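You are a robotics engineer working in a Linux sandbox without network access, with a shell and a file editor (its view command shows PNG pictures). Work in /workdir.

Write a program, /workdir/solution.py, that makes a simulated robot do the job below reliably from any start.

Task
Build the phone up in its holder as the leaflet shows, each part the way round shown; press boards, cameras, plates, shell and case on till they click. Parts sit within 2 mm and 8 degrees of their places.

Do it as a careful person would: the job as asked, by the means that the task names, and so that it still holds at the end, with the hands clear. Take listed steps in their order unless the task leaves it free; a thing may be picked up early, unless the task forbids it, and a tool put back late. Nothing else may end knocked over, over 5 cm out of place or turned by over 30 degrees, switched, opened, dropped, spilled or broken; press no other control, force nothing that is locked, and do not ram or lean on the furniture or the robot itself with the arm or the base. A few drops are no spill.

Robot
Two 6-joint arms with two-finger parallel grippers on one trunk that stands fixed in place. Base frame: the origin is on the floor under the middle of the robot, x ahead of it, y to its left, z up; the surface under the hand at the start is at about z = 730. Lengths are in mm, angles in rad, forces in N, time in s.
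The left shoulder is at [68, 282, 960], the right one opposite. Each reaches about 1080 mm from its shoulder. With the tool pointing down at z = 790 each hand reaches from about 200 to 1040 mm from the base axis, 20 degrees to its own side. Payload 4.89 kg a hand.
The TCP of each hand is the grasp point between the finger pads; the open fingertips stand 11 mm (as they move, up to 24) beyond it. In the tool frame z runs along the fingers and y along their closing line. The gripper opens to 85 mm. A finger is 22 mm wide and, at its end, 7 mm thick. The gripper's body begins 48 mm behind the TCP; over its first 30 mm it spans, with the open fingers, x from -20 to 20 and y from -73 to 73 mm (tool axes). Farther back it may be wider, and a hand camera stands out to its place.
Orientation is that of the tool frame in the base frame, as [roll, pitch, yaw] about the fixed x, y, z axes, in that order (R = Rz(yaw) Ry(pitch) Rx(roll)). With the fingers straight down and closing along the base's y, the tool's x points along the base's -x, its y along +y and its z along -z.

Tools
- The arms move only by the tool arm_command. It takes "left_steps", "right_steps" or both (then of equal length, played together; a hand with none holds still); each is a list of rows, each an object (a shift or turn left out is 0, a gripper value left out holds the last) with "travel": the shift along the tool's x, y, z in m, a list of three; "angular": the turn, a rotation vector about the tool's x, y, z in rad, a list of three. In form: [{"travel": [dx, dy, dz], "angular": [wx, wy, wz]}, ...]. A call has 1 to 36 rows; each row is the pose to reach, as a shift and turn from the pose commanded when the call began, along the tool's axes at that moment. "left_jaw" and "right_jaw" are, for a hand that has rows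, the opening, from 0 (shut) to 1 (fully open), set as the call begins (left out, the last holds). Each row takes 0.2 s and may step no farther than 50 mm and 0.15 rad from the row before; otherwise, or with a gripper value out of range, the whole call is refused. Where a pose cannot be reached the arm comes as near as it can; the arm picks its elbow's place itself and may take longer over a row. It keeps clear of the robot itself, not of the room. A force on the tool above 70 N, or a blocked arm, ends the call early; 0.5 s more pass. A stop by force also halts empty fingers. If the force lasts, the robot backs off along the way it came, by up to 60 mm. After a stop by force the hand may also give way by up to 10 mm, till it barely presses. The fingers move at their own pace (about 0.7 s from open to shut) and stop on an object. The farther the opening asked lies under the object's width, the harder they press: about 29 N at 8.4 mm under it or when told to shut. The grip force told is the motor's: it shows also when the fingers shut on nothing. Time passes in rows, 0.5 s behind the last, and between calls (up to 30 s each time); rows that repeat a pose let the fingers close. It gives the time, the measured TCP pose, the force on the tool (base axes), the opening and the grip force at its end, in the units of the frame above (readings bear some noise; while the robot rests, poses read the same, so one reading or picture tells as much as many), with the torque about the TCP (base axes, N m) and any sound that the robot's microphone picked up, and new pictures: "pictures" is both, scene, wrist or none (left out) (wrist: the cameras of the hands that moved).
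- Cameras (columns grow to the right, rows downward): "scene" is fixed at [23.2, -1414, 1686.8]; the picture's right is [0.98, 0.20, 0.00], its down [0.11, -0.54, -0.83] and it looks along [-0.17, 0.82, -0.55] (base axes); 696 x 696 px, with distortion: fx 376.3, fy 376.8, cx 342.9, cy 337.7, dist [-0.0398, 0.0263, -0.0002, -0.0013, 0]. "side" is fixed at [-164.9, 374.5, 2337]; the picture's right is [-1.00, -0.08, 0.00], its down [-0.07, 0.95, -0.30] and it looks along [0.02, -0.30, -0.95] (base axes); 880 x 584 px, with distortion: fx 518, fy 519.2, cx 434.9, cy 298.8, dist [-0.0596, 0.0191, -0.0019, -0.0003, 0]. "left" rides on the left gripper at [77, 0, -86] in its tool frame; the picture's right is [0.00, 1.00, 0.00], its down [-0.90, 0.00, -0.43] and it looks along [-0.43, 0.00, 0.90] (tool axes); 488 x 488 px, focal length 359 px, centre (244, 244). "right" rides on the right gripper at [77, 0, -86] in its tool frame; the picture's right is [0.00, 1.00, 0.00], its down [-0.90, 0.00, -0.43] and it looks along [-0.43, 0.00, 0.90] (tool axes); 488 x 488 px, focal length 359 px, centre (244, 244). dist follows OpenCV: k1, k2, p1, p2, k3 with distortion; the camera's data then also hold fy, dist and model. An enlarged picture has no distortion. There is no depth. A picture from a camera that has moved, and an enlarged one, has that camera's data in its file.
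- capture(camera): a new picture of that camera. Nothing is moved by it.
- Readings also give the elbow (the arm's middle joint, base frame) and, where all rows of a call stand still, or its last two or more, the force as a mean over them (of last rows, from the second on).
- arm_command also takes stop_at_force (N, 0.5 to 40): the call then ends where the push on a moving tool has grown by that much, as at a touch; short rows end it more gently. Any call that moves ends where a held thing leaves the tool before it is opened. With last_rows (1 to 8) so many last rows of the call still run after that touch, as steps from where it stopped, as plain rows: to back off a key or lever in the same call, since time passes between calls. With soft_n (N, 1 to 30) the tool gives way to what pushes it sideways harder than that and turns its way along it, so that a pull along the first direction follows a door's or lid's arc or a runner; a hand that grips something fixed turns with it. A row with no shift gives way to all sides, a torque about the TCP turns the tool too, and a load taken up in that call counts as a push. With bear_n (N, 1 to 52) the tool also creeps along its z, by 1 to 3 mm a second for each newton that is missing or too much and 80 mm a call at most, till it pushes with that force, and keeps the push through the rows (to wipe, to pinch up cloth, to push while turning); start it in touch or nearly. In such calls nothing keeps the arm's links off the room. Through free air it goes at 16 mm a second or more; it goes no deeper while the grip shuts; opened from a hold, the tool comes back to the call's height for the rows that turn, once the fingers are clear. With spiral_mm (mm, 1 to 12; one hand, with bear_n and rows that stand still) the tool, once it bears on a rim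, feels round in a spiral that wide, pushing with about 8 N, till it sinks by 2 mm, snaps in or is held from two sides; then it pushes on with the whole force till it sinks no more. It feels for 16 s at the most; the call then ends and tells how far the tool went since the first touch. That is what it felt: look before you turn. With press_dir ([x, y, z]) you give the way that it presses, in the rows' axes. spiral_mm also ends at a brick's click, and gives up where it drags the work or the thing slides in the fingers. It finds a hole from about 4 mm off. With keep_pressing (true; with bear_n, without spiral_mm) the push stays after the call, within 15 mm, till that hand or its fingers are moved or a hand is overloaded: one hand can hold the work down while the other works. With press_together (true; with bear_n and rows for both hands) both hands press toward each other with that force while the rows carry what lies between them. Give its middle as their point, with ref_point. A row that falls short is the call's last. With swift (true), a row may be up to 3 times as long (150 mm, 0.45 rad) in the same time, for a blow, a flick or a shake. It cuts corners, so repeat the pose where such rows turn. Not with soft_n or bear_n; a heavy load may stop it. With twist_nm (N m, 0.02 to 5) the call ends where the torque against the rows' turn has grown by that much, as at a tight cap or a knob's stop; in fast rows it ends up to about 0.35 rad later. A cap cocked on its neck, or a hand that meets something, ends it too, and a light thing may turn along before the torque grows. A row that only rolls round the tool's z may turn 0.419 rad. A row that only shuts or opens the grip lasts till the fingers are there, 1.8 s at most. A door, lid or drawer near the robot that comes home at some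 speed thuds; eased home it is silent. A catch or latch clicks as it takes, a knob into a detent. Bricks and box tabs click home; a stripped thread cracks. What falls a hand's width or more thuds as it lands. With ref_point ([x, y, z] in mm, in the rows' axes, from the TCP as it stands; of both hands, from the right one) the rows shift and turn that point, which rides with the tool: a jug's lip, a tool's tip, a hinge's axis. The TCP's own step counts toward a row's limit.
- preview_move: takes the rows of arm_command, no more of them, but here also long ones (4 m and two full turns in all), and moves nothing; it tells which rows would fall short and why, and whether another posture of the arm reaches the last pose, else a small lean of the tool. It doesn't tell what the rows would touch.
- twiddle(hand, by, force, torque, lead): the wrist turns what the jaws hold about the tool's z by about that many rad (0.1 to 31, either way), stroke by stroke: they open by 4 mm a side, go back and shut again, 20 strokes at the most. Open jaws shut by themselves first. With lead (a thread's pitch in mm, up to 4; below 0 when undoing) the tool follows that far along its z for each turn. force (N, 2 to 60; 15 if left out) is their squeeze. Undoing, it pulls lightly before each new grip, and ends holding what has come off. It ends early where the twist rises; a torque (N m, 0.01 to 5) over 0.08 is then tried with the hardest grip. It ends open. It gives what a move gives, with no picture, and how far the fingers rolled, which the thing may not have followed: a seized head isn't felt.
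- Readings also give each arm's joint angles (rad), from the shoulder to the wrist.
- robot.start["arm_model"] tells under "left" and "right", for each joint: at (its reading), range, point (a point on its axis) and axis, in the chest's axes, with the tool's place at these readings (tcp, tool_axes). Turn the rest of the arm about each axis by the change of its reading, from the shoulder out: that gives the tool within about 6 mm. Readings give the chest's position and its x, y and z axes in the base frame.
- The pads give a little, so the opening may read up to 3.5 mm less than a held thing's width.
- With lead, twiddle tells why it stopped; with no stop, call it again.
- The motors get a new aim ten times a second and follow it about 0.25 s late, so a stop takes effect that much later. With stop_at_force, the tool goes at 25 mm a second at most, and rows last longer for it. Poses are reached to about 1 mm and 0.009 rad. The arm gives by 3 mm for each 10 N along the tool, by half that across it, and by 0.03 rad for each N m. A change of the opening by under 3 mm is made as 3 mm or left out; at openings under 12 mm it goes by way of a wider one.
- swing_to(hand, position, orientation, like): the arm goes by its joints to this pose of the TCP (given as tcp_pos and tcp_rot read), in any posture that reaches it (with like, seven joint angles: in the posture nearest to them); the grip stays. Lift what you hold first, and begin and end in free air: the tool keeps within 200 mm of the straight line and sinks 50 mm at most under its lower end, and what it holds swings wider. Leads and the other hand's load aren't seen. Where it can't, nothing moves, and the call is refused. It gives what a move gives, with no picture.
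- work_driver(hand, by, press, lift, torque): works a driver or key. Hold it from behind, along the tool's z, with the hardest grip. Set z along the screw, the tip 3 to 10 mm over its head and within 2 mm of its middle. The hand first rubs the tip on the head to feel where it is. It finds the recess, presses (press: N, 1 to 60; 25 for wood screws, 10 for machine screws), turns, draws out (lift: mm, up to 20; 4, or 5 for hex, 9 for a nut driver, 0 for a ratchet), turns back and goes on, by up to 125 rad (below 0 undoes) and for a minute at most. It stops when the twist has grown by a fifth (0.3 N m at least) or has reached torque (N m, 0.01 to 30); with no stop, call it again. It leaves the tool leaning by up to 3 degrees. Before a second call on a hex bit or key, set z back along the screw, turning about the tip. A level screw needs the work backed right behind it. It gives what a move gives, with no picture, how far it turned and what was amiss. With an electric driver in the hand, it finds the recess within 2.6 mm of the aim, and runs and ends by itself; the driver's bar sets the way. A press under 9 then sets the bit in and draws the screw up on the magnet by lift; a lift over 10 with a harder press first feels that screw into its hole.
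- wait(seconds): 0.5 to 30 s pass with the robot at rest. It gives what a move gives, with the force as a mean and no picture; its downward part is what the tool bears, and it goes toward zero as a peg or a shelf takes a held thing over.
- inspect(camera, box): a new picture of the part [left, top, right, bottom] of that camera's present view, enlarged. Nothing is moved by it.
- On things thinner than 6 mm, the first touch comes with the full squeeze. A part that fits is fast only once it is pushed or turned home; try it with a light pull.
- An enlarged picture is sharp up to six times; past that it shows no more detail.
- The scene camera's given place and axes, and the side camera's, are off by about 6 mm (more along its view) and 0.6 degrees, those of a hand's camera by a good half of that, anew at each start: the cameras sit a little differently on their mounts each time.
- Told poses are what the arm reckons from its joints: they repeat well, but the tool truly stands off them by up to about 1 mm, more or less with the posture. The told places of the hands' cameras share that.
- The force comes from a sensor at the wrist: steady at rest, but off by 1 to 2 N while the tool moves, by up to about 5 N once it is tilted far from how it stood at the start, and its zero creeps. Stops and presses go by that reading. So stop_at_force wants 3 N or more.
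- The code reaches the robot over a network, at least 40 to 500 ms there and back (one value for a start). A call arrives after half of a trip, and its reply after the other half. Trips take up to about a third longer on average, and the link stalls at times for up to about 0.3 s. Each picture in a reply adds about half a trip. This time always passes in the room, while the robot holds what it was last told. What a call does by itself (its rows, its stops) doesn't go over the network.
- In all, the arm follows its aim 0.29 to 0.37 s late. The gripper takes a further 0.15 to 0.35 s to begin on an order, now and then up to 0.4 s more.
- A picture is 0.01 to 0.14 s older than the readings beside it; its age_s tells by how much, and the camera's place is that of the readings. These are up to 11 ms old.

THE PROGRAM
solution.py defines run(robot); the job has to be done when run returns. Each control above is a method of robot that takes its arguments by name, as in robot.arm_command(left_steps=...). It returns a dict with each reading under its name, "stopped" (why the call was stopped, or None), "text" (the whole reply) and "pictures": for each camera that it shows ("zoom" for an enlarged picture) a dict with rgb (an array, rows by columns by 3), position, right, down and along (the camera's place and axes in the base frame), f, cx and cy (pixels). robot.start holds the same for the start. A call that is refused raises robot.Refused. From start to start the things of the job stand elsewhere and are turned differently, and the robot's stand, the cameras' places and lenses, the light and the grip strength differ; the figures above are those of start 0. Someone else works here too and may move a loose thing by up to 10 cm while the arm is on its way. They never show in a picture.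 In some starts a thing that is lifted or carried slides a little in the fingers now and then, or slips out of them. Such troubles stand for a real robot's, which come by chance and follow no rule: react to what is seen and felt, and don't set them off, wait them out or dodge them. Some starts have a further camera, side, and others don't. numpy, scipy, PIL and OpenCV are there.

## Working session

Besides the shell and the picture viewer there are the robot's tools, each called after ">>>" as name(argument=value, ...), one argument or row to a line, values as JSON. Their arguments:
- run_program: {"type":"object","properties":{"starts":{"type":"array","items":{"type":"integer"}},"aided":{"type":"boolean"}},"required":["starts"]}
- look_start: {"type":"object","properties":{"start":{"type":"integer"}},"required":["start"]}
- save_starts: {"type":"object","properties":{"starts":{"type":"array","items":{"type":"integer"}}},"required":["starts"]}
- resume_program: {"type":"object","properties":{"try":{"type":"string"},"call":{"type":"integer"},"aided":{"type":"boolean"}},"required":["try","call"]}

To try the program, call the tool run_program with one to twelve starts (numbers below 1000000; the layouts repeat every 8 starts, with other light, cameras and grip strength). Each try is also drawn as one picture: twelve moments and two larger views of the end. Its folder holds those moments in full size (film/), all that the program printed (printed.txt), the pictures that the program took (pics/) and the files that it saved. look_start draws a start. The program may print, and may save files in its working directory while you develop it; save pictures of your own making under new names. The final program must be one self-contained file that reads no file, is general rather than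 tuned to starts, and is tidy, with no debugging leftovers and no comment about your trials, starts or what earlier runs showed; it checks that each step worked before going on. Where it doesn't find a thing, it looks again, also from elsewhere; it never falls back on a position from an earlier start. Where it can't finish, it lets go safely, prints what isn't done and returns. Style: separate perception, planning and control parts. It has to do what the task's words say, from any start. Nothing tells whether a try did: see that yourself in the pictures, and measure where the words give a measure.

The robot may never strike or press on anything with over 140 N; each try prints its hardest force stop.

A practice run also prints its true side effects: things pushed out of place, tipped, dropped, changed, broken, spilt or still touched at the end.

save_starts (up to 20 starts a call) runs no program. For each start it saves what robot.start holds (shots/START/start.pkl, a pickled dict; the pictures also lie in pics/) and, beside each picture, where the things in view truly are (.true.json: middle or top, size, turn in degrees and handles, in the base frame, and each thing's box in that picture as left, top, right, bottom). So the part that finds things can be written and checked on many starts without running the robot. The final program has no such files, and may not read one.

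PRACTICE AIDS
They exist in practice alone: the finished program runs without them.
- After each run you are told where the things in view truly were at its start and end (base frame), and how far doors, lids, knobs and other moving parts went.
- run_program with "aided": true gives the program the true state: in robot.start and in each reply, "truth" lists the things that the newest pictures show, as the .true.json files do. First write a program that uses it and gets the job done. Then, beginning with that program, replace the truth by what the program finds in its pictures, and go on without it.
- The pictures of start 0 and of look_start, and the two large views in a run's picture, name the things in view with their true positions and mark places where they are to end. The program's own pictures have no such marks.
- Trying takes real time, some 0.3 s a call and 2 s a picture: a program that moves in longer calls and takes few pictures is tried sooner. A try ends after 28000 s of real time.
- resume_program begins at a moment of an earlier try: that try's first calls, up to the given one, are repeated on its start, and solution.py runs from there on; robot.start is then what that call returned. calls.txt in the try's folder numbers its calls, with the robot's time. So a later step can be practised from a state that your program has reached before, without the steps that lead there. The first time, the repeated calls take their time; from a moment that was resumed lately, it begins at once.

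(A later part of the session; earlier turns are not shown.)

```bash
cd /workdir && cat dev/src/50_job.py
```

```text
# ======================================================================================
# The job
# ======================================================================================

TABLE_HEIGHT = 730.0
CLICK_FORCES = (22, 31, 40)
LIGHT, FIRM = 1.2, 6.0  # how far under a part's width the jaws go; a firm pinch slips off a plate that is upside down
HANDLINGS = 18
CERTAIN = 0.95      # the score from which a close sighting is believed at once
VIEW_SPAN = 225.0
CLOSE_VIEWS = ((0, 27), (0, -10), (60, -10), (0, 55))    # the hand's yaw and pitch, the best first


class Worker:
    """One arm's share of the job."""

    def __init__(self, robot, side, fitted):
        self.arm, self.fitted = Arm(robot, side), fitted
        self.sign = 1 if side == 'left' else -1
        self.parts = [part for part in PARTS if part.side == side]
        self.home = placed(upright(), (470, 400 * self.sign, TABLE_HEIGHT + 280))
        self.bench = None
        self.imprint = None     # how the part in the hand looked when it was gripped

    # ---- Getting about and looking ----

    def travel(self, target, jaw=None):
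        self.arm.travel(target, self.bench.height(SAFE) if self.bench else TABLE_HEIGHT + 100, jaw)

    def park(self):
        try:
            self.travel(self.home, WIDEST)
        except OutOfReach:
            self.arm.unwind(self.home)

    def withdraw(self):
        """Parks the arm if it can be, whatever came before."""
        try:
            self.park()
        except (Trouble, self.arm.robot.Refused) as trouble:
            print(f'Not parked: {trouble}.')

    def view(self, point, yaw, pitch, distance, radius=None):
        """A picture of the point with the open hand turned and leant so, in degrees.

        The hand keeps to the middle of the bench, and leans outwards for what lies beside that.
        """
        frame = self.bench.chassis if self.bench else np.eye(4)
        aside = apply(inv(frame), point)[1]
        roll = turn(EX, np.sign(aside) * np.arcsin(np.clip((abs(aside) - VIEW_SPAN) / distance, 0, 0.6)))
        target = viewpoint(point, frame @ roll @ upright(yaw, pitch), distance, self.arm.camera)
        if not self.arm.reachable(target @ self.arm.tips(WIDEST)):
            raise OutOfReach(f'the {self.arm.side} hand cannot look from there')
        self.travel(target, WIDEST)
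        return self.arm.look(point, radius) if radius else self.arm.look()

    @staticmethod
    def mask(view, solids):
        for S in solids:
            view.hide(apply(S, CUBE))

    def close_views(self, part, T):
        """Two views of the part from different sides, or three once a grasp has failed."""
        shape, views = SHAPES[part.name], []
        middle = apply(T, shape.middle)
        for yaw, pitch in CLOSE_VIEWS:
            if len(views) < 2 + bool(self.bench.failed):
                with suppress(OutOfReach):
                    views.append(self.view(middle, yaw * self.sign, pitch, 200 + shape.radius / 2, shape.radius + 11))
        for view in views:
            if part is SIM and self.bench.in_slot(T):
                view.hide(apply(self.bench.chassis, ABOVE_SLOT))
            elif self.bench.over_chassis(middle):
                view.rim = self.bench.height(RIBS)
        return views

    # ---- Learning the bench ----

    def get_bearings(self):
        """Finds the chassis and the tray, and by the empty chassis calibrates the camera and the fingers."""
        arm = self.arm
        for x, y in ((560, 0), (560, 200), (560, -200), (400, 0)):
            view = self.view(np.array([x, y, TABLE_HEIGHT]), 0, 25, 380)
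            score, chassis = find_flat('chassis from afar', view, TABLE_HEIGHT - MAT, rad(np.arange(0, 360, 8)), 3)
            if score < 1:
                continue
            self.bench = Bench(arm.side, chassis, self.fitted, arm.reachable)
            middle = apply(chassis, (0, 0, FLOOR))
            views = [self.view(middle, yaw * self.sign, pitch, 200, 72) for yaw, pitch in ((0, 25), (0, -10), (60, 0), (-90, 0))]
            mount, chassis, quality = calibrate(views, chassis)
            if quality > 0.75:
                break
            self.bench = None
        else:
            raise Trouble('no empty chassis is to be seen')
        arm.mount, self.bench.chassis = mount, chassis
        floor = chassis @ shift(0, -10, FLOOR) @ upright() @ inv(arm.tips(0))
        self.travel(shift(z=8) @ floor, 0)
        if not arm.feel(shift(z=-6) @ floor):
            raise Trouble('the floor of the chassis is not where it was seen')
        arm.go(shift(z=-1.2) @ arm.aim)
        arm.stretch[2] += arm.tcp[2, 3] - floor[2, 3]
        self.travel(shift(z=8) @ floor, 16)
        tips = arm.tcp @ arm.tips(arm.opening)
        arm.stretch[:2] += find_fingers(arm.look(apply(tips, (PAD_HALF_WIDTH, 0, -5)), 18), tips, arm.opening)
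        view = self.view(apply(chassis, (-40, 190 * self.sign, TRAY)), 0, 25, 420)
        score, self.bench.tray = find_flat('tray', view, self.bench.height(TRAY), heading(chassis) + rad(np.arange(-30, 31, 3)), 4)
        if score < 1:
            raise Trouble(f'the {arm.side} tray is not to be seen')
        x, y = SHAPES['tray'].size[:2] / 2 - 12
        views = [self.view(apply(self.bench.tray, (end * x, -self.sign * y, 0)), 0, 25, 200, 36) for end in (1, -1)]
        self.bench.tray = refine_flat('tray', views, self.bench.tray)

    def survey(self):
        """Looks over the tray and notes where its parts lie now."""
        bench = self.bench
        view = self.view(bench.tray[:3, 3], 0, 25, 400, 142)
        self.mask(view, bench.blocks(HOLDER_BLOCKS + CHASSIS_BLOCKS))
        waiting = [part for part in self.parts if part not in self.fitted]
        elsewhere = {part: T for part, T in bench.loose.items() if not pick_pixels(view.clear, view.project([T[:3, 3]]))[0]}
        waiting = [part for part in waiting if part not in elsewhere]
        found = sort_out(waiting, view, bench.height(TRAY + 4), bench.loose)
        found = {part: best_way_round(part, T, bench.loose.get(part, bench.chassis)) for part, T in found.items()}
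        bench.loose = {**elsewhere, **found}

    def examine(self, part, T):
        """How well close views bear out that the part lies at about T, and its pose there."""
        bench, shape = self.bench, SHAPES[part.name]
        for _ in range(2):
            views = self.close_views(part, T)
            if len(views) < 2:
                return 0, T
            sighting = measure(part, views, T, lambda guess: bench.can_lie(part, bench.rested(part, guess)))
            if np.allclose(T, bench.delivery(part)):
                seated = in_place(part, views, T)
                shows = seated.markings > 0.2 and seated.score() > 0.8 and seated.merit() > sighting.merit() - 0.22
                if shows and bench.delivered(part, seated.pose):
                    return CERTAIN, seated.pose
            moved = norm(apply(sighting.pose, shape.middle) - apply(T, shape.middle))
            T = bench.rested(part, sighting.pose)
            if sighting.score() < 0.6 or moved < 9:
                break
        return sighting.score(), T

    def guesses(self, part):
        """Poses at which the part may lie: where it was last, then what pictures from round about suggest."""
        bench = self.bench
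        last = bench.loose.get(part)
        if last is not None:
            yield last
        centre = (bench.stand(part) if last is None else last)[:3, 3]
        spots = [apply(bench.chassis, (x, y * self.sign, TRAY + 4)) for x in (-170, 0, 110) for y in (-130, 20, 170, 320)]
        spots = [np.r_[centre[:2], bench.height(TRAY + 4)], apply(bench.chassis, (0, 0, FLOOR + 4))] + spots
        for yaw in (0, 40 * self.sign):
            for spot in sorted(spots, key=lambda spot: norm(spot[:2] - centre[:2])):
                try:
                    view = self.view(spot, yaw, 25, 340, 115)
                except OutOfReach:
                    continue
                self.mask(view, [S for other, T in bench.loose.items() if other != part for S in T @ part_solids(other)])
                if spot[2] < bench.height(0):
                    self.mask(view, bench.blocks(HOLDER_BLOCKS + CHASSIS_BLOCKS))
                yield from (sighting.pose for sighting in search(part, view, spot[2])[:3] if sighting.score() > 0.85)

    def locate(self, part):
        """The part's pose: the first that close views leave in no doubt, or else the likeliest."""
        bench, tried, best = self.bench, [], (0.8, None)
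        last = bench.loose.get(part, bench.chassis)
        for guess in self.guesses(part):
            if not any(bench.is_at(guess, other, 3, 9, 15) for other in tried):
                tried.append(guess)
                best = max(best, self.examine(part, guess), key=lambda result: result[0])
            if best[0] >= CERTAIN:
                break
        if best[1] is None:
            raise Lost(f'the {part.name} is not to be found')
        bench.loose[part] = best_way_round(part, best[1], last)
        return bench.loose[part]

    # ---- Handling a part ----

    def pick(self, part, T, grasp):
        """Grips the part; gives its pose in the tool's frame."""
        arm, shape = self.arm, SHAPES[part.name]
        tool = grasp.tips @ inv(arm.tips(grasp.width))
        rise = shape.size.max() * np.sin(tilt(inv(levelled(T)) @ T)) / 2 + 14
        self.travel(shift(*(rise * grasp.way)) @ T @ tool, grasp.width + 2 * grasp.slack)
        arm.trim(grasp.way)
        sighting = follow(part, arm.look(apply(T, shape.middle), shape.radius + 5), T, arm.tcp)
        if sighting.score() < 0.7 or norm(sighting.pose[:3, 3] - T[:3, 3]) > 2.5:
            raise Trouble(f'the {part.name} no longer lies where it was')
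        T = shift(*(sighting.pose[:2, 3] - T[:2, 3])) @ T
        if arm.lower(T @ tool, grasp.way) > 1.5:
            raise Trouble(f'the fingers met something beside the {part.name}')
        if grasp.bite < SHALLOW:
            arm.pinch(grasp.width - (FIRM if T[2, 2] > 0 else LIGHT), grasp.way)
        else:
            arm.set_jaw(grasp.width - LIGHT)
            arm.set_jaw(grasp.width - FIRM)
        if not -4 < arm.opening - grasp.width < 1.5:
            raise Trouble(f'the fingers did not close on the {part.name}')
        held = inv(arm.tcp) @ T
        held[1, 3] += arm.stretch[1] - apply(held, part_solids(part)[0][:3, 3])[1]
        view = arm.look(apply(arm.tcp @ held, shape.middle), shape.radius + 5)
        sighting, self.imprint = as_gripped(part, view, arm.tcp @ held, arm.tcp)
        if sighting.score() < 0.6:
            raise Trouble(f'the {part.name} is not seen between the fingers')
        if angle_between(sighting.pose, T) > rad(6):
            raise Trouble(f'the {part.name} lies askew between the fingers')
        held = inv(arm.tcp) @ sighting.pose
        arm.load = apply(held, shape.corners)
        return held

    def check_hold(self, part, held, width):
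        """The part's pose in the tool's frame as the camera sees it now."""
        arm, shape = self.arm, SHAPES[part.name]
        if arm.opening < width - 4:
            raise Trouble(f'the {part.name} slipped out of the fingers')
        view = arm.look(apply(arm.tcp @ held, shape.middle), shape.radius + 5)
        sighting = in_hand(self.imprint, view, arm.tcp @ held, arm.tcp)
        if sighting.edges < 0.45:
            raise Trouble(f'the {part.name} is not seen in the fingers')
        held = inv(arm.tcp) @ sighting.pose
        arm.load = apply(held, shape.corners)
        return held

    def set_down(self, part, held, width, goal):
        """Carries the part to the goal, or as near above it as the fingers have room to open."""
        arm, bench = self.arm, self.bench
        self.travel(shift(z=bench.height(SAFE - 8) - goal[2, 3]) @ goal @ inv(held))
        held = self.check_hold(part, held, width)
        drop = release_height(goal @ inv(held) @ arm.tips(width), width, bench.obstacles(part), margin=0.4)[0]
        target = shift(z=drop) @ goal @ inv(held)
        arm.go(shift(z=max(bench.height(14.5) - goal[2, 3] - drop, 7) if goal[2, 3] > bench.height(0) else 7) @ target, step=5)
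        arm.trim()
        left = arm.lower(target)
        print('  drop %.1f left %.1f' % (drop, left), arm.force, untwist(inv(goal) @ arm.tcp @ held)[:3])

    def feed_slot(self, part, held, width, goal):
        """Carries the SIM carrier to its slot and feeds it in as far as the fingers allow."""
        arm, bench = self.arm, self.bench
        inwards = bench.chassis[:3, 0]
        before = goal @ shift(x=SLOT_ENTRY - SHAPES[part.name].size[0] - 5)
        self.travel(shift(z=12) @ before @ inv(held))
        held = self.check_hold(part, held, width)
        arm.go(shift(z=6) @ before @ inv(held), step=3)
        arm.trim()
        arm.lower(before @ inv(held))
        held = self.check_hold(part, held, width)
        for y, z in ((0, 0), (0, 0.4), (0, -0.4), (0, 0.8), (0, -0.8), (0.6, 0), (-0.6, 0), (0, 1.2), (0, -1.2)):
            aside = shift(*(bench.chassis[:3, :3] @ (0, y, z)))
            arm.go(aside @ before @ shift(x=-1) @ inv(held), aside @ before @ shift(x=2.5) @ inv(held), step=3.6, rest=2)
            print('  try', y, z, untwist(inv(goal) @ arm.tcp @ held))
            arm.go(aside @ goal @ inv(held), step=1.5, stop_at_force=4)
            print('    got', untwist(inv(goal) @ arm.tcp @ held), arm.force)
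            if (goal[:3, 3] - (arm.tcp @ held)[:3, 3]) @ inwards < 3:
                return
        arm.go(before @ inv(held), step=3)
        raise Trouble(f'the {part.name} does not go into its slot')

    def let_go(self, width):
        arm = self.arm
        arm.set_jaw(width + 3.6)
        arm.load = arm.load[:0]
        arm.go(shift(z=8) @ arm.aim, step=2.7, rest=0)

    def free(self, part, T, skip):
        """Draws a part that can't be gripped into the open."""
        arm, bench = self.arm, self.bench
        plan = plan_drag(part, T, bench.obstacles(part), skip)
        if plan is None:
            raise Trouble(f'there is no way to get at the {part.name}')
        target = plan[0] @ inv(arm.tips(0))
        self.travel(shift(z=9) @ target, 0)
        arm.trim()
        bench.loose[part] = shift(*arm.drag(target, plan[1])) @ T
        arm.go(shift(z=8) @ arm.aim, step=2.7, rest=0)

    def move(self, part, T, plan):
        """Takes the part one step nearer to its place."""
        arm, bench = self.arm, self.bench
        carry = self.feed_slot if part is SIM and np.allclose(plan.goal, bench.delivery(part)) else self.set_down
        width, origin = plan.grasp.width, None
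        try:
            held = self.pick(part, T, plan.grasp)
            origin = arm.aim
            arm.go(shift(z=6) @ origin, step=2, rest=0)
            carry(part, held, width, plan.goal)
            bench.loose[part], bench.failed = plan.goal, []
        except Trouble:
            bench.failed.append(T @ plan.grasp.tips)
            if origin is not None and arm.opening > width - 4:
                self.travel(shift(z=10) @ origin)
                arm.lower(origin)
            elif origin is not None:
                bench.loose[part] = bench.fallen(part, arm.tcp @ held)
            raise
        finally:
            self.let_go(width)

    def press(self, part, heard):
        """Presses the part into its seat with the shut fingers; tells whether it sits home."""
        arm, seat = self.arm, self.bench.seat(part)
        x, y, pitch = part.thumb
        spot = seat @ shift(x, y, part.height)
        target = spot @ upright(0, pitch) @ shift(x=PAD_HALF_WIDTH * np.sign(pitch)) @ inv(arm.tips(0))

        def touch():
            arm.feel(shift(z=-3) @ target)
            print('  touch %.2f' % (arm.tcp[2, 3] - target[2, 3]), arm.clicks - heard)
            return arm.tcp[2, 3] - target[2, 3]

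        self.travel(shift(z=9) @ target, 0)
        arm.trim()
        proud = touch()
        if not -1.2 < proud < (2.6 if part.clicks else 0.9):
            self.bench.loose[part] = shift(z=proud / 2) @ seat
            return False
        for force in CLICK_FORCES if part.clicks else (6,):
            proud = arm.push(-EZ, force)[2, 3] - target[2, 3]
            print('  press %d %.2f' % (force, proud), arm.clicks - heard)
            if arm.clicks > heard or not part.clicks:
                return True
            touch()
        return False

    def push_in(self, part):
        """Pushes the SIM carrier home with the side of the shut fingers; tells whether it is flush."""
        arm, chassis = self.arm, self.bench.chassis
        flush = chassis @ shift(WALL - PAD_HALF_WIDTH, part.seat[1], -1.5) @ upright() @ inv(arm.tips(0))
        inwards = chassis[:3, 0]
        self.travel(shift(*(-(SLOT_ENTRY + 8) * inwards)) @ flush, 0)
        for force in (4, 8):
            arm.go(shift(*((1 + force / 3) * inwards)) @ flush, step=2, stop_at_force=force)
            left = (flush[:3, 3] - arm.tcp[:3, 3]) @ inwards
            print('  pushed', left, arm.force)
            if left < 0.5:
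                break
        arm.go(shift(*(-6 * inwards)) @ arm.aim, step=3)
        mouth = chassis @ shift(WALL, part.seat[1], part.seat[2] + part.height / 2)
        return left < 1 and slot_filled(self.view(mouth[:3, 3], 0, -30, 200, 24), mouth)

    def fit(self, part):
        """Brings the part to its place and makes it fast."""
        bench, heard = self.bench, self.arm.clicks
        self.survey()
        for count in range(HANDLINGS):
            try:
                T = self.locate(part)
                if not bench.delivered(part, T):
                    plan = bench.plan(part, T, 0.6 * count)
                    self.move(part, T, plan) if plan else self.free(part, T, count % 3)
                elif self.push_in(part) if part is SIM else self.press(part, heard):
                    del bench.loose[part]
                    self.fitted.append(part)
                    return
            except Lost:
                raise
            except Trouble as trouble:
                print(f'Trying again: {trouble}.')
                if isinstance(trouble, OutOfReach):
                    self.park()
        raise Trouble(f'the {part.name} could not be fitted')


def assemble(workers, fitted):
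    for side in ('right', 'left'):
        if workers[side].bench is None:
            workers[side].get_bearings()
            if side == 'right':
                workers[side].park()
    busy = workers['left']
    for part in PARTS[len(fitted):]:
        if workers[part.side] is not busy:
            busy.park()
            busy = workers[part.side]
        busy.fit(part)
    busy.park()


def run(robot):
    fitted = []
    workers = {side: Worker(robot, side, fitted) for side in ('left', 'right')}
    try:
        assemble(workers, fitted)
    except (Trouble, robot.Refused) as trouble:
        print(f'Stopped: {trouble}. Not done: {", ".join(part.name for part in PARTS if part not in fitted) or "nothing"}.')
        for worker in workers.values():
            worker.withdraw()
```

```bash
cd /workdir && cat dev/hooks.py dev/stress.py dev/lay.py; cat dev/sum.sh dev/log.sh; ls dev; cat dev/t_ph.py
```

```text
# ---------------- dev hooks ----------------
import os, pickle, base64, time, traceback, builtins
np.set_printoptions(precision=2, suppress=True, linewidth=170)
STATE = None
SKIP = ()
class Spy:
    def __init__(s, robot, n=0): s._r, s.n, s.start, s.Refused, s.truth, s.log = robot, n, robot.start, robot.Refused, {}, []
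    def __getattr__(s, k):
        f = getattr(s._r, k)
        def g(**a):
            r = s.last = f(**a); s.n += 1
            for t in r.get('truth') or []: s.truth[t['name']] = t
            for l in r.get('text', '').splitlines():
                if l.startswith('heard') or (k == 'arm_command' and 'short' in l): print('  #%d' % s.n, l[:170])
            if r.get('stopped') and 'changed by as much' not in r['stopped']: print('  #%d' % s.n, r['stopped'][:170])
            return r
        return g
SPY = None; WORKERS = None; REC = []
def rel(T, part):
    b = WORKERS[part.side].bench; x = untwist(inv(b.chassis) @ T); return '%s %s' % (x[:3].round(1), np.degrees(x[3:]).round(1))
def off(A, B):
    x = untwist(inv(A) @ B); return '%s %s' % (x[:3], np.degrees(x[3:]).round(1))
def wrap(owner, name, after):
    f = owner[name] if isinstance(owner, dict) else getattr(owner, name)
    def g(*a, **k):
        r = f(*a, **k); after(r, *a, **k); return r
    owner.__setitem__(name, g) if isinstance(owner, dict) else setattr(owner, name, g)
def _look(v, arm, *a): v.call = SPY.n; LOOKED[SPY.n] = (v.pose, arm.tcp)
LOOKED = {}
wrap(Arm, 'look', _look)
def rec(kind, part, views, T, r, tool=None):
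    REC.append(dict(kind=kind, part=part.name, calls=[v.call for v in views], poses=[v.pose for v in views], clear=[np.packbits(v.clear) for v in views] if any(v.clear[8:-8,8:-8].min()==0 for v in views) else None, T=T, out=r.pose, tool=tool, score=(r.edges, r.colour), chassis=WORKERS[part.side].bench.chassis))
def _m(r, part, views, T, *_):
    rec('measure', part, views, T, r); b = WORKERS[part.side].bench
    print(' #%d measure %.2f/%.2f/%.2f' % (SPY.n, *r[1:]), 'seat ' + off(b.seat(part), best_way_round(part, r.pose, b.chassis)) if norm(r.pose[:2, 3] - b.seat(part)[:2, 3]) < 15 else rel(r.pose, part))
wrap(globals(), 'measure', _m)
def _f(kind):
    def g(r, part, view, T, tool): rec(kind, part, [view], T, r, tool); print(' #%d %s %.2f/%.2f' % (SPY.n, kind, r.edges, r.colour), off(T, r.pose), 'open %.1f' % WORKERS[part.side].arm.opening)
    return g
wrap(globals(), 'follow', _f('follow')); wrap(globals(), 'as_gripped', lambda r, *a: _f('gripped')(r[0], *a))
def _h(r, imp, view, T, tool):
    part = next(p for p in PARTS if SHAPES[p.name].prisms is imp.prisms); rec('in_hand', part, [view], T, r, tool)
    print(' #%d in_hand %.2f' % (SPY.n, r.edges), '' if r.pose is T else 'SLID %s %.1f' % (tool[:3, :3].T @ (apply(r.pose, imp.middle) - apply(T, imp.middle)), np.degrees(angle_between(T, r.pose))), 'open %.1f' % WORKERS[part.side].arm.opening)
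wrap(globals(), 'in_hand', _h)
def _ip(r, part, views, T): rec('in_place', part, views, T, r); print(' #%d in_place %.2f/%.2f/%.2f' % (SPY.n, *r[1:]), off(T, r.pose))
wrap(globals(), 'in_place', _ip)
def _p(p, b, part, T, *_):
    if p is None: return print(' no plan')
    g = p.grasp; e = lambda M: '%.0f/%.0f' % (np.degrees(attitude(M)[2]), np.degrees(np.arccos(min(1, -M[2, 2]))) * np.sign(M[2, 0] + 1e-6))
    print(' plan %.1f w %.1f bite %.1f slack %.1f at %s pick %s -> %s %s' % (p.cost, g.width, g.bite, g.slack, g.tips[:3, 3].round(1), e(T @ g.tips), (inv(b.chassis) @ p.goal)[:3, 3].round(), e(p.goal @ g.tips)))
wrap(Bench, 'plan', _p)
wrap(globals(), 'plan_drag', lambda r, part, T, *a: print(' nudge', r and ((r[0][:3, 3] - apply(T, SHAPES[part.name].middle)).round(1), round(np.degrees(attitude(r[0])[2])), r[1].round(1))))
wrap(Arm, 'drag', lambda r, arm, *a: print(' #%d dragged' % SPY.n, r, 'F', arm.force))
def _b(r, w): print('bearings', w.arm.side, w.bench.chassis[:3, 3], 'stretch', w.arm.stretch, 'tray', off(w.bench.chassis, w.bench.tray))
wrap(Worker, 'get_bearings', _b)
def _s(r, w):
    miss = [p.name for p in w.parts if p not in w.fitted and p not in w.bench.loose]
    if miss: print(' #%d survey misses' % SPY.n, miss)
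wrap(Worker, 'survey', _s)
def state():
    return dict(n=SPY.n, fitted=[p.name for p in WORKERS['left'].fitted], **{k: dict(camera=w.arm.camera, mount=w.arm.mount, stretch=w.arm.stretch, aim=w.arm.aim, chassis=w.bench.chassis, tray=w.bench.tray, loose={p.name: T for p, T in w.bench.loose.items()}) for k, w in WORKERS.items() if w.bench})
STATES = {}
def _ti(s, *a):
    Exception.__init__(s, *a)
    for w in (WORKERS or {}).values():
        if w.bench and norm(w.arm.aim[:3, 3] - w.home[:3, 3]) > 1: print('  #%d T: tcp-aim' % SPY.n, w.arm.tcp[:3, 3] - w.arm.aim[:3, 3], 'F', w.arm.force, 'open', w.arm.opening, (w.arm.stopped or '')[:60])
Trouble.__init__ = _ti
_fit = Worker.fit
def fit(w, part):
    STATES[SPY.n] = state(); print('== %s (call %d, cpu %.0f)' % (part.name, SPY.n, time.process_time()))
    if part.name in SKIP: return w.fitted.append(part)
    return _fit(w, part)
Worker.fit = fit
_assemble = assemble
def assemble(workers, fitted):
    global WORKERS
    WORKERS = workers
    if STATE:
        PN = {p.name: p for p in PARTS}; fitted += [PN[n] for n in STATE['fitted']]
        for k, w in workers.items():
            d = STATE[k]; w.arm.camera, w.arm.mount, w.arm.stretch, w.arm.aim = d['camera'], d['mount'], d['stretch'], d['aim'] if norm(d['aim'][:3, 3] - w.arm.tcp[:3, 3]) < 3 else w.arm.tcp
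            w.bench = Bench(k, d['chassis'], fitted, w.arm.reachable); w.bench.tray = d['tray']; w.bench.loose = {PN[n]: T for n, T in d['loose'].items()}
    return (globals().get('experiment') or _assemble)(workers, fitted)
_run = run
def run(robot):
    global SPY
    SPY = Spy(robot, STATE['n'] if STATE else 0)
    if STATE:
        SPY.start = dict(SPY.wait(seconds=0.5)); SPY.start['pictures'] = {k: SPY.capture(camera=k)['pictures'][k] for k in ('left', 'right')}
    try: _run(SPY)
    except Exception: print(traceback.format_exc()[-900:])
    finally:
        if WORKERS and all(w.bench for w in WORKERS.values()): STATES[SPY.n] = state()
        pickle.dump(dict(rec=REC, states=STATES, looked=LOOKED), open('dev.pkl', 'wb')); print('end call', SPY.n, 'cpu %.0f' % time.process_time()); print('.' * 1500 if os.environ.get('X') else ' ' * 2600 + '.')
import random
FLIP, DROP, ONLY = (), 0.0, None
RND = None
def rnd():
    global RND
    RND = RND or random.Random(int(SPY.start['left_tcp_pos'][0] * 10) + globals().get('SEED', 0)); return RND
def flip(w, part):
    b = w.bench; w.survey()
    for _ in range(4):
        T = w.locate(part); O = b.obstacles(part)
        plan = plan_handling(part, T, b.clearings(part, [turn(a, s * (np.pi - TIPPING)) for a in (EX, EY) for s in (1, -1)]), O, 6, b.reachable)
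        done = plan is not None
        plan = plan or plan_handling(part, T, b.clearings(part, [np.eye(4)]), O, 6, b.reachable)
        _p(plan, b, part, T)
        if plan is None: return
        try:
            held = w.pick(part, T, plan.grasp); w.arm.go(shift(z=6) @ w.arm.aim, step=2, rest=0); w.set_down(part, held, plan.grasp.width, plan.goal)
            b.loose[part] = placed(b.chassis, np.r_[plan.goal[:2, 3], b.height(MAT)]) if done else plan.goal
        except Trouble as t: print('flip:', t); done = False
        w.let_go(plan.grasp.width)
        if done: return print('-- flipped')
_fit2 = Worker.fit
COUNT = {}
def fit2(w, part):
    global PART
    PART = None
    try:
        if part.name in FLIP: print('== flip', part.name); flip(w, part)
        PART = part; _fit2(w, part)
    except Trouble as t:
        print('GAVE UP', t); w.fitted.append(part); w.bench.loose.pop(part, None); w.withdraw()
Worker.fit = fit2
PART = None
_play = Arm.play
def play(arm, poses, jaw=None, **o):
    if PART and len(arm.load) and len(poses) > 9 and not o and not COUNT.get(PART) and (ONLY is None or PART.name in ONLY) and norm(poses[-1][:2, 3] - arm.aim[:2, 3]) > 30 and rnd().random() < DROP:
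        COUNT[PART] = 1; k = rnd().randint(1, len(poses) - 5); width = arm.opening
        if _play(arm, poses[:k]):
            _play(arm, poses[k:k + 3], width + 6); _play(arm, [arm.aim] * 3, width - 6); arm.stopped = 'injected drop'
            print('  DROP at', apply(inv(WORKERS[arm.side].bench.chassis) @ arm.tcp, arm.load.mean(0)).round())
        return False
    return _play(arm, poses, jaw, **o)
Arm.play = play
def lay(w, part, goal=None, yaw=0):
    b = w.bench; w.survey(); T = w.locate(part)
    if goal is None:
        O = b.obstacles(part); S = part_solids(part)
        goal = next(G for m in (16, 13, 10) for x in range(100, -101, -10) for y in range(-50, 51, 5) for G in [b.tray @ shift(x, y) @ turn(EZ, rad(yaw))] if headroom(grown(G @ S, m, 0), O)[0] < 0.1)
    plan = plan_handling(part, T, [(goal, 0)], b.obstacles(part), 6, b.reachable)
    _p(plan, b, part, T)
    held = w.pick(part, T, plan.grasp); w.arm.go(shift(z=6) @ w.arm.aim, step=2, rest=0)
    w.set_down(part, held, plan.grasp.width, goal); w.let_go(plan.grasp.width); b.loose[part] = goal
    return goal
#!/bin/bash
# sum.sh run : one line per start
for d in /workdir/runs/$1_start*; do echo -n "${d##*_start}: "; awk '/^== /{printf "|%s ",substr($2,1,4)} /^ plan/{printf "p"} /no plan/{printf "N"} /SLID/{printf "S"} /  DROP/{printf "D"} / nudge/{printf "n"} /left the tool/&&/^  #/&&!/T: tcp/{printf "L"} /^Trying/{printf "!"} /  touch /{if($2>2.2||$2<-0.6)printf "(%.1f)",$2} /  press /{if($4>0)printf "*"; else printf "."} /pushed/{printf ">%.0f",$2} /GAVE UP/{printf " GAVEUP "} /Trouble:|Error|Not done/{printf "\n   %s",$0} /^end call/{printf " [%s,%s]",$3,$5}' $d/printed.txt; echo; done
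#!/bin/bash
# log.sh run from-part lines
awk -v p="$2" '$0 ~ "^== "p {on=1} on' /workdir/runs/$1/printed.txt | grep -v '^\.\.\.' | head -${3:-30} | cut -c1-150 | sed 's/  */ /g'
b0.py
b1.py
b2.py
ba.pkl
bad1.pkl
bad2.pkl
base.py
build.py
cal.pkl
e1.py
e2.py
e3.py
e4.py
fits.pkl
hooks.py
lay.py
lib.py
log.sh
mont.py
ph1.pkl
ph2.pkl
pics.py
pm.py
show.py
src
src_023
src_028
src_031
stress.py
sub.py
sum.sh
t_burn.py
t_cal.py
t_dims.py
t_drag.py
t_face.py
t_fit.py
t_hand.py
t_ik.py
t_inp.py
t_lie.py
t_mc.py
t_meas.py
t_mot.py
t_mot2.py
t_mot3.py
t_ph.py
t_ph2.py
t_plan.py
t_prof.py
t_search.py
t_surv.py
t_tmp.py
t_tray.py
t_v.py
tab.py
vis.py
vis2.py
x1.py
x10.py
x11.py
x2.py
x3.py
x4.py
x5.py
x6.py
x7.py
x8.py
x9.py
"""features of all recorded measure results"""
from lib import *
from t_mot2 import vs
def feats(shape, views, T):
    E, G, U, W = [], [], [], []
    for view in views:
        Tv = refine(shape, [view], T, (3, 2), stiffness(T, np.eye(4), (.4, .4, .1), (1e-3,) * 3)).pose
        labels = shape.paint(view, Tv); points, found, _, weight = trace(shape, view, Tv, 2)
        E.append(weight * np.exp(-(norm(found - view.project(apply(Tv, points)), axis=1) / 1.5) ** 2))
        G.append(np.abs(shape.outline(view, Tv, labels)[1]).argmax(1))
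        pixels, expected = face_samples(shape, view, labels, 120); u, v = pixels.astype(int).T; seen = view.tint[v, u]
        for kind in np.unique(expected[:, 0]):
            s = seen[expected[:, 0] == kind]; d = s - np.median(s, 0); U.append(tint_agreement(2.2 * d.T, np.zeros((3, 1))))
    E, G, U = (np.concatenate(x) for x in (E, G, U))
    level = [k for k in range(3) if abs(T[2, k]) < 0.7 and (G == k).sum() >= 6]
    return min([E[G == k].mean() for k in level] or [0]), U.mean()
out = []
for d in sorted(sum((glob.glob('/workdir/runs/%s' % g) for g in sys.argv[2:]), [])):
    r = os.path.basename(d); seen = []
    for e in recs(r):
        if e['kind'] == 'measure' and e['score'][0] + e['score'][1] / 2 > 0.8:
            if sum(p == e['part'] and norm(T[:3, 3] - e['out'][:3, 3]) < 3 and angle_between(T, e['out']) < .2 for p, T in seen) > 0: continue
            seen.append((e['part'], e['out']))
            out.append((r, e['calls'][-1], e['part'], np.degrees(tilt(e['out'])), *e['score'], *feats(SHAPES[e['part']], vs(r, e), e['out']), (inv(e['chassis']) @ e['out'])[:3, 3]))
pickle.dump(out, open(sys.argv[1], 'wb'))
```

```bash
cd /workdir/dev && cat sub.py lib.py t_mot2.py t_lie.py; for r in 023 031; do ./sum.sh $r; done
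```

```text
def sub(f,a,b):
    f='/workdir/dev/src/'+f if not f.endswith('hooks.py') else '/workdir/dev/hooks.py'
    s=open(f).read(); assert s.count(a)==1,(f,s.count(a),a); open(f,'w').write(s.replace(a,b))
def cut(f,a,b,new):
    f='/workdir/dev/src/'+f
    s=open(f).read(); i=s.index(a); j=s.index(b,i) if b else len(s); open(f,'w').write(s[:i]+new+s[j:])
M,P,F,PL,C,J='10_models.py','20_perception.py','25_finding.py','30_planning.py','40_control.py','50_job.py'
import glob, os, pickle, time, sys
_d=os.path.dirname(os.path.abspath(__file__))
for _f in sorted(glob.glob(_d+'/src/[0-9]*.py')): exec(compile(open(_f).read(),_f,'exec'))
np.set_printoptions(precision=2,suppress=True,linewidth=170)
def ld(s,n,m=np.eye(4),run='005'):
    pic=pickle.load(open(f'{_d}/../runs/{run}_start{s}/{n}.pkl','rb'))['pic']; return View(pic,told_pose(pic),m)
def overlay(view,items,gain=True,rot=True):
    a=view.rgb.astype(float)
    if gain: a=np.clip(a/np.percentile(a,99.7),0,1)**0.75*255
    a=np.ascontiguousarray(a.astype(np.uint8)); a[view.clear==0]//=2
    for sh,T in items:
        for p in view.project(apply(T,sh.outline(view,T)[0])): cv2.circle(a,tuple(np.round(p*16).astype(int)),14,(0,255,0),-1,cv2.LINE_AA,4)
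    return a[::-1,::-1].copy() if rot else a
def sheet(ims,cols,out,size=None):
    if size: ims=[cv2.resize(i,(size,size),interpolation=cv2.INTER_AREA) for i in ims]
    ims=ims+[ims[0]*0]*(-len(ims)%cols)
    cv2.imwrite(f'{_d}/../pics/{out}.png',np.vstack([np.hstack(ims[i:i+cols]) for i in range(0,len(ims),cols)])[...,::-1])
TN={'battery':'lithium battery','SIM carrier':'sim carrier'}
RIGHT=('battery','SIM carrier','rear shell','bumper case')
NAMES=[n for n in LOOKS if 'chassis' not in n and 'tray' not in n]
PN={p.name:p for p in PARTS}
def tviews(s,n,cal,ks=(0,1,2)): return [ld(s,TN.get(n,n).replace(' ','_')+str(k),cal[s,'r' if n in RIGHT else 'l'][0]) for k in ks]
def truth(s,n): return pickle.load(open(f'{_d}/../runs/005_start{s}/truth.pkl','rb'))[TN.get(n,n)]
import json
from PIL import Image
def rundir(r): return f'{_d}/../runs/{r}'
def recs(r): return pickle.load(open(rundir(r)+'/dev.pkl','rb'))['rec']
def rview(r,e,k=0):
    f=picfile(r,e['calls'][k])
    j=json.load(open(f[:-4]+'.json')); j['rgb']=np.array(Image.open(f).convert('RGB')); v=View(j,e['poses'][k],np.eye(4))
    if e['clear']: v.clear=np.unpackbits(e['clear'][k])[:v.clear.size].reshape(v.clear.shape)
    return v
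def label(im,t):
    im=np.ascontiguousarray(im); cv2.putText(im,t,(4,18),0,.6,(255,255,0),2); return im
def picfile(r,n):
    calls=[int(l.split()[0]) for l in open(rundir(r)+'/calls.txt') if 'inspect' in l or 'capture' in l]
    files=sorted((f for f in glob.glob(rundir(r)+'/pics/*.png') if not os.path.basename(f).startswith('000')),key=lambda f:int(os.path.basename(f).split('_')[0]))
    return files[calls.index(n)-(len(calls)-len(files))]
def rectify(v,F,a,b,s=20,grid=1):
    """the plane z=0 of frame F, x range a (to the right), y range b (upwards)"""
    X,Y=np.meshgrid(np.arange(a[0],a[1],1/s),np.arange(b[1],b[0],-1/s)); px=v.project(apply(F,np.dstack([X,Y,0*X]))).astype(np.float32)
    im=cv2.remap(v.rgb,px[...,0],px[...,1],cv2.INTER_CUBIC).astype(float); im=np.ascontiguousarray((np.clip(im/np.percentile(im,99.5),0,1)**.7*255).astype(np.uint8))
    for x in range(int(np.ceil(a[0])),int(a[1]),grid):
        u=int((x-a[0])*s); cv2.line(im,(u,0),(u,14 if x%5==0 else 6),(255,0,0),1)
        if x%5==0: cv2.putText(im,str(x),(u-8,28),0,.45,(255,0,0),1)
    for y in range(int(np.ceil(b[0])),int(b[1]),grid):
        u=int((b[1]-y)*s); cv2.line(im,(0,u),(14 if y%5==0 else 6,u),(255,0,0),1)
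        if y%5==0: cv2.putText(im,str(y),(16,u+4),0,.45,(255,0,0),1)
    return im
"""t_mot2.py part [only]: reruns the recorded measure/in_place/follow/gripped of a part"""
from lib import *
if __name__=="__main__": name=sys.argv[1]; part=PN[name]; sh=SHAPES[name]
def cases(kinds):
    for d in sorted(glob.glob('/workdir/runs/02[378]_start*')):
        r=os.path.basename(d)
        for e in recs(r):
            if e['part']==name and e['kind'] in kinds and (e['score'][0]+e['score'][1]/2>0.8): yield r,e
def vs(r,e):
    v=[rview(r,e,k) for k in range(len(e['calls']))]
    q=apply(inv(e['chassis']),e['T'][:3,3])
    if abs(q[0])<28.6 and abs(q[1])<64 and e['kind'] in('measure','in_place'):
        for x in v: x.rim=e['chassis'][2,3]+RIBS
    return v
if __name__=='__main__':
    S={}
    for r,e in cases(('measure','in_place','follow','gripped')):
        if r=='028_start4' and e['calls'][0]>295: continue
        v=vs(r,e); k=e['kind']
        f=measure(part,v,e['T'],lambda T:True) if k=='measure' else in_place(part,v,e['T']) if k=='in_place' else follow(part,v[0],e['T'],e['tool']) if k=='follow' else as_gripped(part,v[0],e['T'],e['tool'])[0]
        m=lambda T:apply(inv(e['chassis'])@T,sh.middle); d=m(f.pose)-m(e['out']); da=np.degrees(np.arccos(np.clip(f.pose[:3,2]@e['out'][:3,2],-1,1)))
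        S.setdefault(k,[]).append([e['score'][0],f.edges,f.markings,e['score'][1],f.colour,*d,m(f.pose)[2]-sh.middle[2]])
        if k in('measure','in_place') and (norm(d)>1.5 or da>8): print(r[2:],e['calls'][-1],k[:4],'%.2f/%.2f -> %.2f/%.2f/%.2f'%(*e['score'],*f[1:]),m(f.pose).round(1),'d',d.round(1),'tilt %.0f>%.0f'%(np.degrees(tilt(e['out'])),np.degrees(tilt(f.pose))))
    for k,a in S.items(): a=np.array(a); print(k,len(a),'med',np.median(a,0),'low',np.percentile(a[:,:5],10,axis=0))
"""t_lie.py part: merit of the recorded lie against the best other lie"""
from lib import *
from t_mot2 import vs
name = sys.argv[1]; part = PN[name]; sh = SHAPES[name]
for d in sorted(glob.glob('/workdir/runs/03[12]_start*') + glob.glob('/workdir/runs/023_start*')):
    r = os.path.basename(d)
    for e in recs(r):
        if e['part'] == name and e['kind'] == 'measure' and sum(e['score']) > 1.1:
            v = vs(r, e); T = e['out']; m = apply(T, sh.middle); fits = []
            for lie in LIES:
                G = centred(sh, levelled(T) @ lie, m); fits.append(stereo_fit(sh, v, [T] * (lie is LIES[0]) + leanings(sh, G, [0], rad([14])), keep=3))
            up = max((f for f in fits if tilt(f.pose) < rad(50)), key=Sighting.merit, default=None); no = max((f for f in fits if tilt(f.pose) >= rad(50)), key=Sighting.merit)
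            print(r[4:], e['calls'][-1], 'grain %.4f' % v[0].grain, 'up %.2f/%.2f/%.2f = %.2f' % (*up[1:], up.merit()), 'other t%.0f %.2f/%.2f/%.2f = %.2f' % (np.degrees(tilt(no.pose)), *no[1:], no.merit()))
32: |main p*|larg p*|smal p*|vibr p.|earp p.|char pp!pp*|loud p.|batt p.|boar pp*|ante p!pp!p*|rear p*|SIM p!p>-1|bump p.* [630,81]
33: |main pp*|larg p*|smal p*|vibr p.|earp p.|char ppp*|loud p.|batt p.|boar pp*|ante pp*|rear p.*|SIM pL!!!!!!!!!
   Stopped: the SIM carrier could not be fitted. Not done: SIM carrier, bumper case. [706,130]
34: |main pp*|larg p*|smal p*|vibr p.|earp p.|char p*|loud p.|batt p.|boar p*|ante p*|rear p.*|SIM pp>-1|bump p.* [533,64]
35: |main p*|larg p*|smal p*|vibr p.|earp p.|char pp*|loud pp.|batt p.|boar pp*|ante p*|rear p.*|SIM pp>-1|bump p.* [580,70]
36: |main p*|larg p*|smal p*|vibr p.|earp p!pp.|char pp*|loud pp.|batt p.|boar pSp*|ante pp*|rear pL!p.*|SIM p!p!p!pL!p!p!p!p!p!
   Stopped: the SIM carrier could not be fitted. Not done: SIM carrier, bumper case. [705,88]
37: |main pp*|larg p*|smal p*|vibr p.|earp pp.|char p*|loud p.|batt p.|boar pp*|ante p!pppp*|rear p.*|SIM p!p>-1|bump p.* [649,82]
38: |main p*|larg p*|smal p*|vibr p.|earp pL!ppppp.|char p*|loud pp.|batt p.|boar p!pp*|ante p!pp*|rear p.*|SIM p>14>-0|bump p.* [703,89]
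39: |main p*|larg p*|smal p*|vibr p.|earp pp.|char pp*|loud p.|batt p.|boar pp*|ante p*|rear pS.*|SIM pp!p!p!p>-1|bump p.* [619,77]
40: |main p(2.2)*|larg p*|smal p*|vibr p.|earp p.|char pp*|loud p.|batt p.|boar pp*|ante p*|rear p.*|SIM p!p!p>14>-1|bump p!p.* [610,63]
41: |main pp*|larg p*|smal p*|vibr p.|earp p.|char pp*|loud p.|batt p.|boar pSp*|ante p*|rear p.*|SIM pp>13>-1|bump p.* [602,66]
42: |main pp*|larg p*|smal p*|vibr p.|earp p.|char p*|loud p.|batt p.|boar p...pp*|ante p*|rear p.*|SIM pp>-1|bump p.* [620,62]
43: |main p*|larg p*|smal p*|vibr p.|earp p.|char pp*|loud pSp.|batt p.|boar pp*|ante p*|rear pL!p!p!pp.*|SIM pp>14>-1|bump p.* [687,70]
44: |main p*|larg p*|smal p*|vibr p.|earp p.|char pp*|loud pp.|batt p.|boar pp*|ante pp*|rear p.*|SIM pp>-1|bump p.* [636,61]
45: |main pp*|larg p*|smal p*|vibr p.|earp pp.|char p*|loud p.|batt p.|boar pp*|ante p*|rear p.*|SIM p!p!p>14>-1|bump p.* [616,62]
46: |main p*|larg p*|smal p*|vibr p.|earp pL!N!N!N!N!N!N!N!N!N!N!N!N!N!N!N!N!N!
   Stopped: the earpiece could not be fitted. Not done: earpiece, charging board, loudspeaker, battery, board shield, antenna plate, rear shell, SIM carrier, bumper case. [321,83]
47: |main p*|larg p*|smal p*|vibr p.|earp pp.|char pp*|loud p.|batt p.|boar pp*|ante p*|rear p.*|SIM pp>-0|bump p.* [611,62]
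```

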